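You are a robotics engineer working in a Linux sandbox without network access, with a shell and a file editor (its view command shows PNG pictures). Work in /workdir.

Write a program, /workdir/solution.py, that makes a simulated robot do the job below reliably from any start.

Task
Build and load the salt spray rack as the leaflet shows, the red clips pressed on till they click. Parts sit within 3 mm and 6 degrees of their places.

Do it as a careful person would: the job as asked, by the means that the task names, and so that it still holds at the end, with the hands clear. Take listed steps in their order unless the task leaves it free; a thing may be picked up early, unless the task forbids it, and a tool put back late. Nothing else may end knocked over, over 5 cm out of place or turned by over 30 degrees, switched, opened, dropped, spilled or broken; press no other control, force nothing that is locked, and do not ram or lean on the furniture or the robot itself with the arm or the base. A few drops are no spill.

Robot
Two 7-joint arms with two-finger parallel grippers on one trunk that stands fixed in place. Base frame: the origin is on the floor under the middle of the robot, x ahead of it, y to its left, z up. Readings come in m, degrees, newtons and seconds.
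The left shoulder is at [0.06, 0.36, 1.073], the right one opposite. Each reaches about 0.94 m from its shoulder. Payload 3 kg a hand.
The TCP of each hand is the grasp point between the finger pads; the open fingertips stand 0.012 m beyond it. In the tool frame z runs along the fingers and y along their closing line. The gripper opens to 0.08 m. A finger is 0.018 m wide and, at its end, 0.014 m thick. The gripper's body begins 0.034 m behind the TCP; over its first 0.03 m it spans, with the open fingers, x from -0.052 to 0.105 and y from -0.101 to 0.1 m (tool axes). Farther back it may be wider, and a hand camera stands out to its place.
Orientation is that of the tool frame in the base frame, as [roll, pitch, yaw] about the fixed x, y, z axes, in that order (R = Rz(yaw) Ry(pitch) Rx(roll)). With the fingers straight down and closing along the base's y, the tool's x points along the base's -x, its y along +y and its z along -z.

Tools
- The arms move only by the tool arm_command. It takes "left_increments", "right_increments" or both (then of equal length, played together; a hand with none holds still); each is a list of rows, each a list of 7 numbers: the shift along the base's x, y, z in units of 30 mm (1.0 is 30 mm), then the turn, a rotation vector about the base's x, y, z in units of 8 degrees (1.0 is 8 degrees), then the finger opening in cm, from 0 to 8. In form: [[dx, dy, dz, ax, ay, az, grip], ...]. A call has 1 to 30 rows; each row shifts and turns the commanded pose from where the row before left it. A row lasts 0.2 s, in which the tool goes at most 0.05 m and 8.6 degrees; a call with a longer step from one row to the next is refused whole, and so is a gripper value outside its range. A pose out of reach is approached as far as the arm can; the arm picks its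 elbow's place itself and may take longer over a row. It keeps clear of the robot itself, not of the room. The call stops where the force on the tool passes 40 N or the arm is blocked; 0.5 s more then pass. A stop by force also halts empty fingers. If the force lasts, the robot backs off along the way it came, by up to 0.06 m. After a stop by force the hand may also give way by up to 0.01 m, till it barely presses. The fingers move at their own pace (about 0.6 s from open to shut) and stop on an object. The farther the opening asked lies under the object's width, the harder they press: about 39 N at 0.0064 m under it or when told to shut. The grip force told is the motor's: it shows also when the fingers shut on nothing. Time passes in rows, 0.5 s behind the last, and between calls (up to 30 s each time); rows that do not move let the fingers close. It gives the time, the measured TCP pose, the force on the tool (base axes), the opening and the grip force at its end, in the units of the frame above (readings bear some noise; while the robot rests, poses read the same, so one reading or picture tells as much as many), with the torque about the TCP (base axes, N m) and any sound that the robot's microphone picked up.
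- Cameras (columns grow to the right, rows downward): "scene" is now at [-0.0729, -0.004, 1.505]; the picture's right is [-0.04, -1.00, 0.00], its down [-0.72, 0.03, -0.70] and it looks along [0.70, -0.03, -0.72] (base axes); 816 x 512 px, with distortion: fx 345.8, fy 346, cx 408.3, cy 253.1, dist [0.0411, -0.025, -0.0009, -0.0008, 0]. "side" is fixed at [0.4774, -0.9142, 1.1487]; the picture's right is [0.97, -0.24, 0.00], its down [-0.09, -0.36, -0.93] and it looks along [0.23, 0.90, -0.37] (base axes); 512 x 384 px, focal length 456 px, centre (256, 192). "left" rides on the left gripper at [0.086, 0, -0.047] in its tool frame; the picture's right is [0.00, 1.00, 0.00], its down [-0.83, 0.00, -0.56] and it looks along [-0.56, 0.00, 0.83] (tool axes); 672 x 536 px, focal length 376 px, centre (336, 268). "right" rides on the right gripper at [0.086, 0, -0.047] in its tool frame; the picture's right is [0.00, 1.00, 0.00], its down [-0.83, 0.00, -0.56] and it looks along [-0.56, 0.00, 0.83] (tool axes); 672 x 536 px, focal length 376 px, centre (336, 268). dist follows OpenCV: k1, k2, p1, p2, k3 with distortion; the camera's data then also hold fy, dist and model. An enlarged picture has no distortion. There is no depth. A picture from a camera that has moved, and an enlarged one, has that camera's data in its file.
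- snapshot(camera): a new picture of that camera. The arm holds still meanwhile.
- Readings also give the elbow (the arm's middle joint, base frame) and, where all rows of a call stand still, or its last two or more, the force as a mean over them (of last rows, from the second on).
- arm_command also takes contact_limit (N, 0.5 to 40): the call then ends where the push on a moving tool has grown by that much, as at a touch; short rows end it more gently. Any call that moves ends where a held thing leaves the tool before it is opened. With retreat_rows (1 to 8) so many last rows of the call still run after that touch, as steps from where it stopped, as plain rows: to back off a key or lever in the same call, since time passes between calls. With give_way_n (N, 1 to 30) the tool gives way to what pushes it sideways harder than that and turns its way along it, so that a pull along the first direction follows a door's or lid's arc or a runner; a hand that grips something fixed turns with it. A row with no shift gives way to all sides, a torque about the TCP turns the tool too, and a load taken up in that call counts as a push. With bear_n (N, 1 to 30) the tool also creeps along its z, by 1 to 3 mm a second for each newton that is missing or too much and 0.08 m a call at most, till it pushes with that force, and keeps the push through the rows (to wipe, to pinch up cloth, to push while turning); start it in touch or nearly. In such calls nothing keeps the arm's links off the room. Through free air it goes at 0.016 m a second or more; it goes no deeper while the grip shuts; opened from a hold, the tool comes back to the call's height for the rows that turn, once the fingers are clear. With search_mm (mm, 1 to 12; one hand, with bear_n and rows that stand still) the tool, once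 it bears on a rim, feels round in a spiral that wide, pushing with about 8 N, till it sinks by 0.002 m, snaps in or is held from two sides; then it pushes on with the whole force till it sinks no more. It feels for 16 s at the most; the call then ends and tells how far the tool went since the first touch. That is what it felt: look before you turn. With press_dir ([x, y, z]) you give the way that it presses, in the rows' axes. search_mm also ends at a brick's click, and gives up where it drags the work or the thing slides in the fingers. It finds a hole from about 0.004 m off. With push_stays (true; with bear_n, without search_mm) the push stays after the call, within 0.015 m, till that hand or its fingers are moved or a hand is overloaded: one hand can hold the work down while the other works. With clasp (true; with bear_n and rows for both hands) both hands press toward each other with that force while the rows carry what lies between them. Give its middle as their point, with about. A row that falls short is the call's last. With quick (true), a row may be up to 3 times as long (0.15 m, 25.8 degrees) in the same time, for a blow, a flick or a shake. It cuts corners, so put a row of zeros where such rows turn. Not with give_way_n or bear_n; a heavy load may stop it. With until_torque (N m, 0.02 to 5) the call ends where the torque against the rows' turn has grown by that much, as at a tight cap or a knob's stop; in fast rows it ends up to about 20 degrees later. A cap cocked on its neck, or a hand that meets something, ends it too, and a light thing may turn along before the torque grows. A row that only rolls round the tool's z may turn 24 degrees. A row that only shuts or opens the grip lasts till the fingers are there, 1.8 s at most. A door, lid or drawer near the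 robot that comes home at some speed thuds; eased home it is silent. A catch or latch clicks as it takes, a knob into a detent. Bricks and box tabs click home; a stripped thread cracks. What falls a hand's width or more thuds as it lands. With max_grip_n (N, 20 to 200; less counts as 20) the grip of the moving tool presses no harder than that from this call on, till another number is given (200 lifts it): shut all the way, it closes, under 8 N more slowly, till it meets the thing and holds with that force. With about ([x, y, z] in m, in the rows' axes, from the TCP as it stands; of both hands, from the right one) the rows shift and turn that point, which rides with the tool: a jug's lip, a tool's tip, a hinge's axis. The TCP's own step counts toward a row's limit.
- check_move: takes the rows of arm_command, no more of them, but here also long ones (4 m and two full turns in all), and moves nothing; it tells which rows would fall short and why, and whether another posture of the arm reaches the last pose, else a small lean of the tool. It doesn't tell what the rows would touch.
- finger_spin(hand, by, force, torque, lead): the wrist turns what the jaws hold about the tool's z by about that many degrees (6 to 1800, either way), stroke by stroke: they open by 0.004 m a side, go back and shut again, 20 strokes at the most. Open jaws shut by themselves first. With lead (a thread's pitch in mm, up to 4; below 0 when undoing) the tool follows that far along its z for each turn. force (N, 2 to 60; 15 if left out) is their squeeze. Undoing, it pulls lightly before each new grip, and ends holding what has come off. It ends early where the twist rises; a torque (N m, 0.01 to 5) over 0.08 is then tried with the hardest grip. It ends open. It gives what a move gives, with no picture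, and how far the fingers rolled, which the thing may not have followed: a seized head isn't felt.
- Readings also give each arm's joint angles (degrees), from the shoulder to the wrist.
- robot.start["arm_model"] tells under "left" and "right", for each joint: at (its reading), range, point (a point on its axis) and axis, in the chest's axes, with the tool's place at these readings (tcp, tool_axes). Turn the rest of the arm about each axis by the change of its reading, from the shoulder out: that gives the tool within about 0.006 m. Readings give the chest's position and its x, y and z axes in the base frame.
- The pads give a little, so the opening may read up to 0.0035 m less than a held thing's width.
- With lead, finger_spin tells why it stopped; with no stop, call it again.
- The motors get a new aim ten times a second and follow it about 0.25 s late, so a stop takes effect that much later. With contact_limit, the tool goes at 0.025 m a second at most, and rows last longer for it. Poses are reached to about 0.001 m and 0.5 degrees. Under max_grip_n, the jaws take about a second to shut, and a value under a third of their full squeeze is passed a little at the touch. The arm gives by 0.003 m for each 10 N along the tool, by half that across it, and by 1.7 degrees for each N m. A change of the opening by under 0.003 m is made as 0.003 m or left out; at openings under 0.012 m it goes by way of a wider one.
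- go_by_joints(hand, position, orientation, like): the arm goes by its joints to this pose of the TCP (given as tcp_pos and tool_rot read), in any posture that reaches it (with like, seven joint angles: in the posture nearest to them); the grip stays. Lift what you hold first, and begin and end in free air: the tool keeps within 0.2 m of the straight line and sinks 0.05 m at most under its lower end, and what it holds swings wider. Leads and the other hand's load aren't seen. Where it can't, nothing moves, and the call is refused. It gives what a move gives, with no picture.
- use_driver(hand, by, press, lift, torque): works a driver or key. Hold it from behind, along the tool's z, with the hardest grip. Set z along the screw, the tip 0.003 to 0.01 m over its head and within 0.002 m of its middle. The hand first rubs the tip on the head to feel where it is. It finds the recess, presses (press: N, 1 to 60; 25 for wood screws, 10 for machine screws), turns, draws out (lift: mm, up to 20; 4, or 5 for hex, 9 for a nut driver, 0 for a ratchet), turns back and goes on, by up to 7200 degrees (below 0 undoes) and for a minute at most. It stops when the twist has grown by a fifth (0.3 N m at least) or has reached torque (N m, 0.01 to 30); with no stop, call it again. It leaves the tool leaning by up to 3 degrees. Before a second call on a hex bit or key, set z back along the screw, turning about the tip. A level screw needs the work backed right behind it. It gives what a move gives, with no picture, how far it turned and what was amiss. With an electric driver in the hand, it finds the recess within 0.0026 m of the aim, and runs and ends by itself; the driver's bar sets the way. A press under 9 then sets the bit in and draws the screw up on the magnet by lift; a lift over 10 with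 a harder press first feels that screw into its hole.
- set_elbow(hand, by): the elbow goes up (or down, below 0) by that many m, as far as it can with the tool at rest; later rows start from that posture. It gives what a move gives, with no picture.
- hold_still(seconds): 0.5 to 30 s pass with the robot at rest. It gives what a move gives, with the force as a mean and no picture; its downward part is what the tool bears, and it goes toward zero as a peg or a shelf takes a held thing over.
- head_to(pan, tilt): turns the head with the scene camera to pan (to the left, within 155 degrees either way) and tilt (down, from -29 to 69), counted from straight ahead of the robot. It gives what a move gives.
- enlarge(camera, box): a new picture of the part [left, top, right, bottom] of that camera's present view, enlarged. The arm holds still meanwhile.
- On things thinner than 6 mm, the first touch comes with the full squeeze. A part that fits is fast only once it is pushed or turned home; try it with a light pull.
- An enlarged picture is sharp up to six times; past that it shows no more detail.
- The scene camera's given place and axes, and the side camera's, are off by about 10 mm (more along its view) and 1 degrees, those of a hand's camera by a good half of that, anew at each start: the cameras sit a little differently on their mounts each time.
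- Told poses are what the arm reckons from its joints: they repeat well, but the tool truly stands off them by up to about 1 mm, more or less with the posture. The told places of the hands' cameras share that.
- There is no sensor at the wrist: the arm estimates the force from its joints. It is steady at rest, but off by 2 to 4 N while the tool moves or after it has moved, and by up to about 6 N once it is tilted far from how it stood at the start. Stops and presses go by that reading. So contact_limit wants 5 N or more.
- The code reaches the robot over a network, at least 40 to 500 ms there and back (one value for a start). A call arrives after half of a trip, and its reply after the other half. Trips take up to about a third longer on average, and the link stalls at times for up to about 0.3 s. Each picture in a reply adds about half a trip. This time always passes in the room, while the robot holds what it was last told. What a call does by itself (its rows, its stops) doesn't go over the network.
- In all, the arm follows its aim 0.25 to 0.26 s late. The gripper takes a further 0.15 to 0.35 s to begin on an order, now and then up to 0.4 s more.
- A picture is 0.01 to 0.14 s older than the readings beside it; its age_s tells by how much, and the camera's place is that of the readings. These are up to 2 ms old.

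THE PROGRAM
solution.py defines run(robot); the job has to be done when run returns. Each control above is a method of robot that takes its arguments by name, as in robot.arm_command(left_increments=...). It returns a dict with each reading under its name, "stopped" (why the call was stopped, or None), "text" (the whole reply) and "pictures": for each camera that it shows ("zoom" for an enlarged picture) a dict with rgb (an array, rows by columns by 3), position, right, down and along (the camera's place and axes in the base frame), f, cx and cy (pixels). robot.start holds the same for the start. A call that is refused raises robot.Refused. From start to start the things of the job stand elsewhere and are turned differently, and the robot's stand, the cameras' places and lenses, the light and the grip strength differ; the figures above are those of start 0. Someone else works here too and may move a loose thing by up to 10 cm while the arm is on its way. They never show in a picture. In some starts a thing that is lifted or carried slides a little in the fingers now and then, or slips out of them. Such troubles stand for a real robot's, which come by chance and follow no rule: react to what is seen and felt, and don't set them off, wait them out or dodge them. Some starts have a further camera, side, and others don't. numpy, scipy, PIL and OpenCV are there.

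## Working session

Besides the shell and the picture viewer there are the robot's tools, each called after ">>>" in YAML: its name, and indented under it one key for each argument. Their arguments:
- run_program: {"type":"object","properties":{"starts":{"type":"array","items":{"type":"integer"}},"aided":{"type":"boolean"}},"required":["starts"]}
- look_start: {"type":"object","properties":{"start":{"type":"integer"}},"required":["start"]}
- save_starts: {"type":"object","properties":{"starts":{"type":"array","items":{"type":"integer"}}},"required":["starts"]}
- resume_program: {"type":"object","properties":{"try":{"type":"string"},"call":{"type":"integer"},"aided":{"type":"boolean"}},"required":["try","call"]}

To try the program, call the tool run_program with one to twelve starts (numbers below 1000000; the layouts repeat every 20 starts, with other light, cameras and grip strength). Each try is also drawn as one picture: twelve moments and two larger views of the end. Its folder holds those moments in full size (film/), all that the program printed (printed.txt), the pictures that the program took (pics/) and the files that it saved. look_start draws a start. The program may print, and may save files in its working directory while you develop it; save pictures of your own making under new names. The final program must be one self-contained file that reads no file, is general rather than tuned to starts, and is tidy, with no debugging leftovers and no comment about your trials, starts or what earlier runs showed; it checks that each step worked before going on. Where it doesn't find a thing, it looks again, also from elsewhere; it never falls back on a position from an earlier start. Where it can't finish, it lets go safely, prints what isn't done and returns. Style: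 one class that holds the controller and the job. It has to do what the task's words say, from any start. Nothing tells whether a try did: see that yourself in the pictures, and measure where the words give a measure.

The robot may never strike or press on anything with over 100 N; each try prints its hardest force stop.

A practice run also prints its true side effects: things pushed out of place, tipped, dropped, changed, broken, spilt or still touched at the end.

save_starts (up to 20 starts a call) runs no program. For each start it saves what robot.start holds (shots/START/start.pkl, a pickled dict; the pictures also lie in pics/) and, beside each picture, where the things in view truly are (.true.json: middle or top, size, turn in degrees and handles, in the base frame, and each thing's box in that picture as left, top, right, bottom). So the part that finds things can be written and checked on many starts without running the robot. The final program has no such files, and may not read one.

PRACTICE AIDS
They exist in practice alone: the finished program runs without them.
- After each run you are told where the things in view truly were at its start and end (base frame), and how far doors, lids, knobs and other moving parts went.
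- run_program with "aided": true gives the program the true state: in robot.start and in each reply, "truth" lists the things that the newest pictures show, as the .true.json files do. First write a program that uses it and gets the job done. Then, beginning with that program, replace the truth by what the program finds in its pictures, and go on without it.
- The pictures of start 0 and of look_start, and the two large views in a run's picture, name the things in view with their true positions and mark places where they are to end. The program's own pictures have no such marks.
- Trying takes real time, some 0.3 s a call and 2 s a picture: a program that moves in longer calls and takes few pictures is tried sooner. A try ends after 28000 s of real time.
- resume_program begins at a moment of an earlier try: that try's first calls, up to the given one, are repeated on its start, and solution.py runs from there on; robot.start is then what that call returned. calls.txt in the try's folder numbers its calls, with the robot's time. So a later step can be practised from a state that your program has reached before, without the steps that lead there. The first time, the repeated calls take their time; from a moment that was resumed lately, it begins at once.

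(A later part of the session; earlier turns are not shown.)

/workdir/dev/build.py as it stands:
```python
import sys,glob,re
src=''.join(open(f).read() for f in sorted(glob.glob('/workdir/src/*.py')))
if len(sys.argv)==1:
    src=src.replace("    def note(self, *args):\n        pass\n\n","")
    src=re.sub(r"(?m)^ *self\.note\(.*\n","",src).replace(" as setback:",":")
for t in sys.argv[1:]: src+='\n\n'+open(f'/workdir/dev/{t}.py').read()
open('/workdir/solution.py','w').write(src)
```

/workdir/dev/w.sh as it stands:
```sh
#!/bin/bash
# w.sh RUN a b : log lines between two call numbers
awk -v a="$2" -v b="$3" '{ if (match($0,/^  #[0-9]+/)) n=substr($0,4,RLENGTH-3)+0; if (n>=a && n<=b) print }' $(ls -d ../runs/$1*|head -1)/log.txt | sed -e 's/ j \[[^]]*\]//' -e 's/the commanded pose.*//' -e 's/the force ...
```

```bash
cd /workdir/dev && ./w.sh 057_start229 40 72 | grep -v "look" | cut -c1-170; echo ....; ./w.sh 057_start229 198 212 | grep -v "look" | cut -c1-200
```

```text
  #40 124s r n=3  pos [0.6657, 0.2416, 0.8544] F [0.4, -1.0, -1.5] op 0.0164 gf 0.0 |   
   confirm cheek share 0.90 moved [ 1.1 -0.4  0.3] [ 0.2 -0.1  0. ]
  #42 128s r n=12 cl7 pos [0.6657, 0.2419, 0.8093] F [0.0, -1.8, 0.0] op 0.0164 gf 0.1 |   
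  #43 129s r n=1 {'max_grip_n': 200} pos [0.6658, 0.2419, 0.8094] F [0.1, -2.1, 0.1] op 0.008 gf 37.5 |   
  #44 132s r n=11  pos [0.6656, 0.2412, 0.8592] F [0.4, -0.3, -1.8] op 0.008 gf 38.1 |   
   held cheek share 0.93 moved [ 0.5  0.  -0.4] [ 0.  -1.1 -0.1]
PUT  seat cost 0.8 lean 29 give 0 lift 0.0 open 16 at [ 0.817 -0.135  0.815]
  #46 137s r n=17  pos [0.8157, -0.1334, 0.8712] F [0.9, -0.9, -1.1] op 0.008 gf 38.3 |   
  #47 139s r n=5  pos [0.8165, -0.1338, 0.8445] F [0.6, 0.1, -1.8] op 0.008 gf 38.0 |   
   held cheek share 0.94 moved [ 0.1 -0.  -0.3] [ 0.  -0.6  0. ]
   base base share 0.78 moved [-0.  -0.3  0.5] [ 0.1 -0.1  0. ]
  #49 141s r n=5  pos [0.8162, -0.134, 0.8369] F [0.2, -1.4, -2.4] op 0.008 gf 37.9 |   
  #50 143s r n=10 cl10 pos [0.8172, -0.1338, 0.8294] F [-0.2, -1.9, -1.7] op 0.008 gf 37.6 | stopped in row 7: contact; 
   inserted short 13.5 miss [ -0.9   0.1 -13.5] [ 0.1 -0.5 -0.2]
  #51 145s r n=7 cl10 pos [0.8167, -0.1337, 0.8291] F [0.3, -0.9, -0.7] op 0.008 gf 38.4 | stopped in row 5: contact; 
   inserted short 13.2 miss [  0.5  -0.1 -13.2] [ 0.2 -0.1 -0.2]
  #52 147s r n=7  pos [0.8158, -0.1336, 0.8558] F [1.3, -1.1, -1.4] op 0.008 gf 38.2 |   
SETBACK #52 the cheek did not go in
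  #53 149s r n=5  pos [0.8159, -0.1329, 0.8863] F [0.6, -0.1, -2.6] op 0.008 gf 37.9 |   
PUT  seat cost 9.7 lean 29 give 0 lift 0.0 open 16 at [ 0.817 -0.135  0.816]
  #54 151s r n=5  pos [0.8166, -0.1344, 0.8711] F [-0.4, -0.9, -1.7] op 0.008 gf 38.6 |   
  #55 152s r n=5  pos [0.8159, -0.1336, 0.8455] F [-0.5, -0.2, -1.1] op 0.008 gf 37.5 |   
   held cheek share 0.94 moved [-0.3  0.  -0.2] [0.  0.3 0. ]
   base base share 0.84 moved [ 0.  -0.3 -0. ] [ 0. -0.  0.]
  #57 155s r n=6  pos [0.8163, -0.1337, 0.837] F [0.0, -1.1, -0.7] op 0.008 gf 37.3 |   
  #58 157s r n=10 cl10 pos [0.8167, -0.1335, 0.8278] F [0.8, -1.2, -1.9] op 0.008 gf 38.2 | stopped in row 9: contact; 
   inserted short 11.9 miss [ -0.2  -0.3 -11.9] [ 0.1 -0.2  0. ]
  #59 159s r n=6 cl10 pos [0.8171, -0.1335, 0.8274] F [1.2, -0.6, -1.1] op 0.008 gf 38.3 | stopped in row 4: contact; 
   inserted short 11.5 miss [ -0.4   0.  -11.5] [ 0.1 -0.3  0. ]
  #60 161s r n=7  pos [0.8167, -0.1333, 0.8542] F [1.9, -1.4, 0.2] op 0.008 gf 38.1 |   
SETBACK #60 the cheek did not go in
  #61 163s r n=5  pos [0.8167, -0.1342, 0.8841] F [0.3, -1.9, -2.2] op 0.008 gf 38.3 |   
PUT  park cost 15.1 lean 29 give 0 lift 0.0 open 16 at [ 0.775 -0.47   0.801]
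  #62 168s r n=15  pos [0.7732, -0.4686, 0.884] F [0.4, -0.1, -2.1] op 0.008 gf 38.4 |   
  #63 170s r n=7  pos [0.7746, -0.4677, 0.8207] F [-0.1, -0.2, -1.7] op 0.008 gf 38.1 |   
   held cheek share 0.93 moved [-0.8  0.   0.2] [0.1 1.7 0.1]
  #65 174s r n=10 cl6 pos [0.7753, -0.4692, 0.8028] F [-0.3, 0.7, -0.5] op 0.008 gf 38.0 | stopped in row 10: contact; 
  #66 175s r n=1  pos [0.7753, -0.4692, 0.8028] F [-0.3, 0.6, -0.5] op 0.0161 gf 0.1 |   
  #67 177s r n=5  pos [0.7751, -0.4691, 0.8472] F [1.3, -1.8, -1.3] op 0.0161 gf 0.1 |   
CHECKPOINT 67
TAKE right cheek cost 3.0 lean 0 give 0 lift 0.0 open 16 at [ 0.806 -0.47   0.791]
  #68 179s r n=7  pos [0.8064, -0.4687, 0.8469] F [0.2, 0.1, 0.0] op 0.0161 gf 0.0 |   
  #69 181s r n=3  pos [0.8052, -0.4689, 0.8408] F [-0.9, 1.5, -0.7] op 0.0161 gf 0.1 |   
   confirm cheek share 0.81 moved [1.3 0.4 0.3] [0.2 0.5 0.4]
  #71 185s r n=13 cl7 pos [0.8068, -0.4688, 0.7917] F [-0.2, -0.4, -0.7] op 0.0161 gf 0.1 |   
  #72 186s r n=1 {'max_grip_n': 200} pos [0.8067, -0.4689, 0.7917] F [-0.4, -0.3, -0.7] op 0.008 gf 38.1 |   
....
  #198 513s r n=24  pos [0.4193, -0.4498, 1.0734] F [1.1, 0.6, 0.4] op 0.0234 gf 0.0 |   
  #199 516s go_by l n=0  pos [0.6303, 0.3603, 1.013] F [-2.0, -0.5, -0.2] op 0.0185 gf 0.0 |   
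  #200 519s l n=12  pos [0.7548, 0.3792, 0.8781] F [-0.4, -0.8, 0.5] op 0.0185 gf 0.0 |   
  #201 522s l n=9  pos [0.7551, 0.3799, 0.7905] F [-1.4, -0.8, -0.1] op 0.0185 gf 0.1 |   
   confirm clip share 0.87 moved [ 1.5 -0.   0.6] [ 0.6 -0.2  0.8]
  #203 525s l n=8 cl7 pos [0.7563, 0.379, 0.761] F [-1.6, -0.8, 1.3] op 0.0185 gf 0.1 |   
  #204 526s l n=1 {'max_grip_n': 200} pos [0.7563, 0.3789, 0.7611] F [-1.5, -0.9, 1.2] op 0.0101 gf 37.7 |   
  #205 529s l n=11  pos [0.7561, 0.3791, 0.8112] F [-2.4, 0.2, 1.7] op 0.0101 gf 37.7 |   
   held clip share 0.80 moved [-0.7  0.3  0.7] [ 0.3 -0.5  0.1]
PUT  park cost 17.9 lean 61 give 0 lift 0.0 open 19 at [0.666 0.361 0.81 ]
  #207 538s l n=26  pos [0.7067, 0.3695, 0.8668] F [-1.2, -1.0, -0.5] op 0.0 gf 27.2 | stopped in row 13: the held thing left the tool; 
SETBACK #207 the hand was stopped on its way
  #208 540s l n=5  pos [0.7062, 0.369, 0.897] F [-0.2, -0.8, 1.6] op 0.0 gf 27.0 |   
CHECKPOINT 208
  #209 545s l n=19  pos [0.7729, 0.3981, 0.9327] F [-1.4, -0.7, -0.8] op 0.0794 gf 0.1 |   
  #211 550s l n=19  pos [0.6503, 0.4137, 0.9327] F [-0.3, -0.9, 0.2] op 0.0794 gf 0.1 |   
```

```bash
cd /workdir/dev && ./w.sh 057_start231 98 112 | grep -v "look" | cut -c1-200; echo ....; ./w.sh 057_start232 222 232 | grep -v "look" | cut -c1-200;  echo ....; ./w.sh 057_start232 276 294 | grep -v "look" | cut -c1-200; echo ....; ./w.sh 057_start235 136 166 | grep -v "look" | cut -c1-170
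```

```text
  #98 231s l n=4  pos [0.8444, 0.1261, 0.8619] F [-0.7, 0.4, -1.1] op 0.0343 gf 0.1 |   
   base base share 0.85 moved [-0.1  0.  -0.3] [ 0.   0.  -0.1]
   sits bar share 0.96 moved [ 0.1 -0.5  0.1] [-0.   0.2 -0. ]
CHECKPOINT 99
TAKE left bar cost 36.2 lean 14 give 18 lift 3.5 open 43 at [0.887 0.487 0.767]
  #100 237s l n=16  pos [0.8859, 0.4875, 0.8291] F [0.1, -0.1, -0.7] op 0.0433 gf 0.0 |   
  #101 239s l n=5  pos [0.8866, 0.4873, 0.7988] F [0.1, -0.2, -0.1] op 0.0433 gf 0.0 |   
   confirm bar share 0.92 moved [-0.5  0.6 -0.4] [-0.7  1.7  0.1]
  #103 242s l n=8 cl7 pos [0.8862, 0.4872, 0.7673] F [-0.9, -1.0, 0.7] op 0.0433 gf 0.1 |   
  #104 243s l n=1 {'max_grip_n': 200} pos [0.8862, 0.4872, 0.7677] F [-0.7, -0.6, 1.0] op 0.026 gf 33.4 |   
  #105 245s l n=11  pos [0.8868, 0.4877, 0.8119] F [-0.5, -0.2, -0.8] op 0.0 gf 25.6 | stopped in row 9: the held thing left the tool; 
SETBACK #105 the bar did not come up
  #106 247s l n=5  pos [0.8869, 0.4873, 0.8422] F [-1.5, 0.7, -0.3] op 0.0 gf 25.5 |   
CHECKPOINT 106
  #107 250s l n=13  pos [0.8823, 0.5271, 0.9425] F [-0.6, -0.9, 0.1] op 0.0799 gf 0.0 |   
  #109 256s l n=20  pos [0.8228, 0.5218, 0.9335] F [-0.2, -1.0, -0.3] op 0.0799 gf 0.0 |   
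  #111 260s l n=20  pos [0.8316, 0.4318, 0.9304] F [-1.1, 0.6, -1.9] op 0.0799 gf 0.0 |   
   recheck frame board share 0.65 moved [-0.4  0.3 -0.2] [-0.  -0.   0.1]
   base base share 0.67 moved [-0.4 -0.5 -0.5] [-0.  -0.  -0.1]
   sits bar share 0.00 moved [0. 0. 0.] [0. 0. 0.]
DRAG l bar cost 57 [0.902 0.519 0.77 ] [-19.  -7.   0.] l28
....
   base base share 0.84 moved [ 0.1 -0.1  0.2] [ 0. -0.  0.]
   sits black bolt share 0.79 moved [-0.1 -0.6 -0.1] [ 1.  -0.2  0.6]
CHECKPOINT 222
TAKE right yellow bolt cost 2.0 lean 5 give 0 lift 0.0 open 26 at [ 0.564 -0.137  0.794]
  #223 527s r n=23  pos [0.5645, -0.1382, 0.8268] F [0.4, -1.5, -0.7] op 0.0261 gf 0.1 |   
  #224 528s r n=3  pos [0.5646, -0.1374, 0.8237] F [-0.8, 0.3, 1.7] op 0.0261 gf 0.1 |   
   confirm yellow bolt share 0.93 moved [-1.4  0.2  0.3] [-0.1  0.1 -1. ]
  #226 531s r n=8 cl7 pos [0.5622, -0.1379, 0.794] F [-1.3, 1.3, 2.4] op 0.0261 gf 0.0 |   
  #227 532s r n=1 {'max_grip_n': 200} pos [0.5622, -0.1379, 0.794] F [-1.4, 1.3, 2.5] op 0.0171 gf 42.6 |   
  #228 534s r n=11  pos [0.5626, -0.1374, 0.8443] F [-1.5, 1.1, 0.5] op 0.0 gf 31.8 | stopped in row 11: the held thing left the tool; 
SETBACK #228 the yellow bolt did not come up
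  #229 536s r n=5  pos [0.5622, -0.1372, 0.8741] F [-1.4, -1.2, -0.5] op 0.0 gf 32.3 |   
CHECKPOINT 229
  #230 538s r n=7  pos [0.6336, -0.1253, 0.9331] F [-2.3, -1.2, 1.3] op 0.0795 gf 0.1 |   
  #232 543s r n=19  pos [0.5381, -0.2049, 0.9335] F [0.1, 0.2, 0.6] op 0.0795 gf 0.0 |   
....
  #276 651s l n=8 cl7 pos [0.5304, -0.2369, 0.7574] F [0.7, 1.0, -1.1] op 0.0201 gf 0.1 |   
  #277 652s l n=1 {'max_grip_n': 200} pos [0.5304, -0.2369, 0.7575] F [0.9, 0.8, -1.0] op 0.0103 gf 42.0 |   
  #278 655s l n=11  pos [0.5307, -0.2365, 0.8078] F [0.5, 1.4, -0.7] op 0.0103 gf 41.9 |   
   held zinc bolt share 0.60 moved [-0.4  0.   0.1] [ 0.1  1.2 -0.4]
PUT None
  #280 660s l n=4  pos [0.5307, -0.2366, 0.831] F [0.7, 2.3, -1.2] op 0.0103 gf 42.1 |   
  #281 662s l n=6  pos [0.5302, -0.2378, 0.7876] F [0.1, 1.9, 0.1] op 0.0103 gf 42.2 |   
  #282 665s l n=14 cl6 pos [0.5299, -0.2367, 0.7577] F [-0.1, 0.0, 0.4] op 0.0103 gf 42.2 |   
  #283 666s l n=1  pos [0.5299, -0.2366, 0.7577] F [0.0, 0.4, -0.6] op 0.0204 gf 0.1 |   
  #284 668s l n=4  pos [0.53, -0.2363, 0.7874] F [1.2, 0.2, -1.1] op 0.0204 gf 0.2 |   
SETBACK #284 the zinc bolt could go nowhere in that grip
  #285 669s l n=5  pos [0.5301, -0.2359, 0.8177] F [0.5, 1.0, 0.1] op 0.0204 gf 0.0 |   
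CHECKPOINT 285
TAKE left zinc bolt cost 23.8 lean 27 give 0 lift 1.7 open 20 at [ 0.531 -0.239  0.757]
  #286 674s l n=6  pos [0.5293, -0.2391, 0.8261] F [1.4, 1.4, 0.2] op 0.0204 gf 0.0 |   
  #287 675s l n=5  pos [0.5306, -0.2388, 0.7885] F [1.3, 1.0, 1.1] op 0.0204 gf 0.0 |   
   confirm zinc bolt share 0.73 moved [-0.2  0.5 -0.1] [ 0.4 -1.2  0.3]
  #289 678s l n=8 cl7 pos [0.5301, -0.2387, 0.7573] F [1.2, 2.5, -0.8] op 0.0204 gf 0.0 |   
  #290 679s l n=1 {'max_grip_n': 200} pos [0.5301, -0.2388, 0.7574] F [1.0, 2.4, -0.7] op 0.0103 gf 42.1 |   
  #291 682s l n=11  pos [0.5302, -0.2388, 0.8073] F [-0.7, 1.4, -2.1] op 0.0 gf 29.4 | stopped in row 11: the held thing left the tool; 
SETBACK #291 the zinc bolt did not come up
  #292 684s l n=5  pos [0.5302, -0.2386, 0.8371] F [0.9, 1.8, 0.2] op 0.0 gf 30.0 |   
CHECKPOINT 292
  #293 690s l n=28  pos [0.4178, 0.4501, 1.0737] F [0.9, 2.0, -0.2] op 0.0 gf 29.4 |   
  #294 692s go_by r n=0  pos [0.6297, -0.3599, 1.0124] F [-2.3, -0.6, 1.8] op 0.026 gf 0.0 |   
....
   base base share 0.77 moved [ 0.4 -1.3  0.2] [ 0. -0. -0.]
   sits bar share 0.95 moved [0.1 0.8 0. ] [0.  0.2 0. ]
CHECKPOINT 136
TAKE left clip cost 1.6 lean 30 give 0 lift 0.0 open 24 at [0.642 0.218 0.773]
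  #137 307s l n=20  pos [0.6403, 0.2175, 0.8263] F [0.1, 1.6, 1.4] op 0.023 gf 0.0 |   
  #138 308s l n=4  pos [0.6419, 0.2185, 0.8047] F [1.3, 0.7, 1.6] op 0.023 gf 0.1 |   
   confirm clip share 0.74 moved [0.8 2.6 0.1] [-0.  -1.7 -1.4]
  #140 311s l n=9 cl7 pos [0.6424, 0.2219, 0.7727] F [1.9, 0.8, 1.2] op 0.023 gf 0.1 |   
  #141 312s l n=1 {'max_grip_n': 200} pos [0.6425, 0.2219, 0.7727] F [1.7, 0.7, 0.8] op 0.0155 gf 40.1 |   
  #142 315s l n=11  pos [0.6419, 0.2214, 0.8226] F [1.1, 1.1, -1.6] op 0.0155 gf 40.1 |   
   held clip share 0.83 moved [16.9  0.1  5.6] [  0.2 -13.3  -0.6]
PUT  park cost 12.1 lean 44 give 0 lift 0.0 open 24 at [0.675 0.426 0.757]
  #144 323s l n=16  pos [0.6745, 0.4275, 0.8276] F [1.2, 1.5, 1.3] op 0.0155 gf 40.5 |   
  #145 325s l n=6  pos [0.675, 0.4268, 0.7764] F [-1.5, 0.4, 1.5] op 0.0155 gf 40.2 |   
   held clip share 0.83 moved [ 0.1 -0.   0.2] [ 0.1  0.1 -0.1]
  #147 327s l n=9 cl6 pos [0.6749, 0.4266, 0.7655] F [-0.2, 1.3, 1.0] op 0.0155 gf 40.3 | stopped in row 6: contact; 
SETBACK #147 the clip did not get down to the bench
  #148 328s l n=5  pos [0.675, 0.4269, 0.7948] F [-1.2, 0.8, 0.3] op 0.0155 gf 39.7 |   
PUT  park cost 12.7 lean 44 give 0 lift 0.0 open 24 at [0.64  0.472 0.757]
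  #149 336s l n=11  pos [0.6398, 0.4721, 0.8277] F [0.9, 1.4, 0.6] op 0.0155 gf 39.8 |   
  #150 337s l n=6  pos [0.6393, 0.4712, 0.7765] F [1.3, 2.4, 1.6] op 0.0155 gf 40.1 |   
   held clip share 0.76 moved [ 0.  -0.1  0.5] [ 0.2  0.  -0. ]
  #152 340s l n=10 cl6 pos [0.6397, 0.4721, 0.7653] F [2.2, 2.1, 1.5] op 0.0155 gf 40.6 | stopped in row 8: contact; 
SETBACK #152 the clip did not get down to the bench
  #153 342s l n=5  pos [0.6396, 0.4721, 0.795] F [1.2, 2.2, 0.5] op 0.0155 gf 39.6 |   
PUT  park cost 13.0 lean 44 give 0 lift 0.0 open 24 at [0.688 0.427 0.756]
  #154 352s l n=24  pos [0.6878, 0.4281, 0.8257] F [-1.9, -0.4, 0.9] op 0.0155 gf 39.8 |   
  #155 353s l n=6  pos [0.6884, 0.4266, 0.7761] F [-1.8, 1.1, 0.2] op 0.0155 gf 40.5 |   
   held clip share 0.80 moved [ 0.4 -0.   0.7] [-0.3  0.3 -0.5]
  #157 356s l n=10 cl6 pos [0.6884, 0.4274, 0.7652] F [-0.4, 0.0, 0.6] op 0.0155 gf 40.5 | stopped in row 7: contact; 
SETBACK #157 the clip did not get down to the bench
  #158 357s l n=5  pos [0.6881, 0.4275, 0.795] F [-1.7, 1.2, -0.9] op 0.0152 gf 39.6 |   
PUT  park cost 13.9 lean 44 give 0 lift 0.4 open 24 at [0.685 0.432 0.756]
  #159 366s l n=23  pos [0.6839, 0.4314, 0.8256] F [0.2, 2.2, 1.8] op 0.0152 gf 40.2 |   
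  #160 368s l n=6  pos [0.6855, 0.4323, 0.7756] F [1.6, 0.3, 2.1] op 0.0152 gf 40.1 |   
   held clip share 0.74 moved [0.2 0.  0.4] [ 0.1 -0.2 -0.2]
  #162 371s l n=9 cl6 pos [0.6853, 0.4321, 0.7653] F [3.5, 1.6, 2.8] op 0.0152 gf 40.1 | stopped in row 6: contact; 
  #163 372s l n=1  pos [0.6845, 0.4322, 0.7653] F [4.1, 2.1, 1.4] op 0.0232 gf 0.1 |   
  #164 373s l n=4  pos [0.6847, 0.4321, 0.8008] F [1.6, 0.6, 1.3] op 0.0232 gf 0.0 |   
CHECKPOINT 164
TAKE left clip cost 1.3 lean 25 give 0 lift 0.0 open 24 at [0.698 0.439 0.759]
  #165 380s l n=6  pos [0.6977, 0.4399, 0.8241] F [0.7, 0.0, -0.4] op 0.0232 gf 0.1 |   
  #166 382s l n=5  pos [0.6983, 0.4396, 0.7895] F [1.7, 1.8, 1.1] op 0.0232 gf 0.1 |   
```

```bash
cd /workdir/dev && OMP_NUM_THREADS=1 python ov.py 057_start229 45 48 56 64; grep -c "cheek did not go in" ../runs/0[345]*/log.txt | grep -v ":0"; ls -d ../runs/0[345]*/log.txt | wc -l;  ./w.sh 057_start229 72 90 | grep -v "look" | cut -c1-170
```

```text
../runs/037_start153/log.txt:3
../runs/041_start162/log.txt:1
../runs/041_start163/log.txt:2
../runs/042_start181/log.txt:2
../runs/043_start194/log.txt:2
../runs/047_start204/log.txt:2
../runs/048_start204/log.txt:2
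../runs/056_start204/log.txt:2
../runs/057_start229/log.txt:2
102
  #72 186s r n=1 {'max_grip_n': 200} pos [0.8067, -0.4689, 0.7917] F [-0.4, -0.3, -0.7] op 0.008 gf 38.1 |   
  #73 189s r n=11  pos [0.8071, -0.4681, 0.8414] F [-0.6, 0.9, -1.4] op 0.008 gf 37.4 |   
   held cheek share 0.90 moved [-0.1  0.   0.8] [0.1 0.3 0. ]
PUT  seat cost 1.0 lean 0 give 0 lift 0.0 open 16 at [ 0.789 -0.135  0.806]
  #75 196s r n=26  pos [0.7878, -0.1351, 0.8618] F [-0.5, 0.7, -0.7] op 0.008 gf 38.3 |   
  #76 197s r n=5  pos [0.7875, -0.1341, 0.8351] F [0.3, 0.5, -1.4] op 0.008 gf 37.6 |   
   held cheek share 0.90 moved [0.4 0.1 0.4] [-0.1  0.1  0. ]
   base base share 0.82 moved [-0.3  0.1 -0.2] [-0.  0. -0.]
  #78 200s r n=6  pos [0.7878, -0.1343, 0.8268] F [-0.9, 0.6, -0.4] op 0.008 gf 38.1 |   
  #79 202s r n=10 cl10 pos [0.7882, -0.1339, 0.8057] F [-0.4, 0.8, 1.6] op 0.008 gf 38.6 |   
   inserted short 0.2 miss [-0.5 -0.2 -0.2] [0.3 0.3 0.2]
  #80 204s r n=1  pos [0.7883, -0.1338, 0.8049] F [0.3, -1.3, -0.7] op 0.0161 gf 0.0 |   
  #81 206s r n=6  pos [0.7882, -0.1337, 0.8572] F [-0.9, 0.2, 0.0] op 0.0161 gf 0.1 |   
   base base share 0.81 moved [ 0.2 -0.2  0. ] [-0.  0. -0.]
  #83 209s r n=8  pos [0.8377, -0.1366, 0.9592] F [-0.4, 0.5, -1.4] op 0.0801 gf 0.1 |   
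  #85 214s r n=20  pos [0.782, -0.1815, 0.9487] F [-0.4, -0.3, 0.6] op 0.0801 gf 0.1 |   
  #87 218s r n=15  pos [0.7704, -0.0982, 0.9496] F [0.6, -0.5, -0.2] op 0.0801 gf 0.0 |   
   base base share 0.75 moved [0.  0.4 0. ] [0. 0. 0.]
   sits cheek share 0.87 moved [0.6 0.2 0.4] [ 0.1  0.  -0.2]
CHECKPOINT 88
TAKE left cheek cost 0.7 lean 20 give 0 lift 0.0 open 16 at [0.662 0.306 0.809]
  #89 225s r n=21  pos [0.4189, -0.4496, 1.0721] F [0.3, 0.7, -0.6] op 0.0801 gf 0.1 |   
  #90 227s go_by l n=0  pos [0.6301, 0.3598, 1.0132] F [-1.3, -1.1, 0.2] op 0.0801 gf 0.0 |   
```

View /workdir/tmp/a.png

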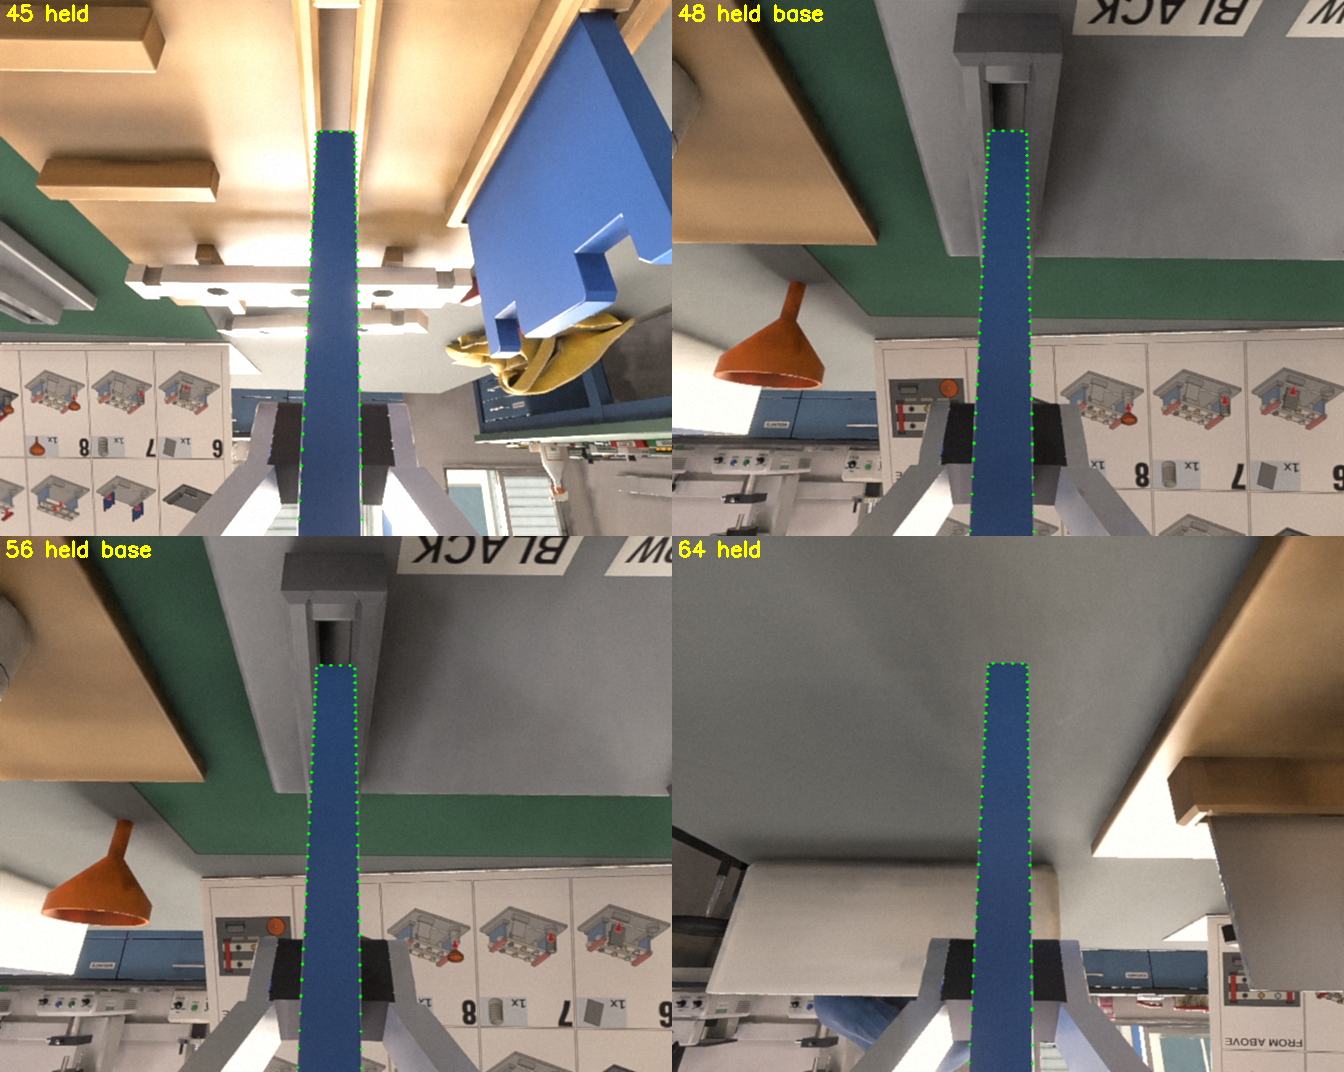

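```bash
cd /workdir && python dev/build.py && python dev/lint.py && cp solution.py tmp/final_v19.py && wc solution.py && grep -n "note(\|open(\|pickle\|truth\|print(" solution.py
```

```text
long []
  2261  15090 121166 solution.py
2249:        print("Not in place: " + ", ".join(undone) if undone else "All parts are in place.")
2251:            print("Trouble:", trouble)
```

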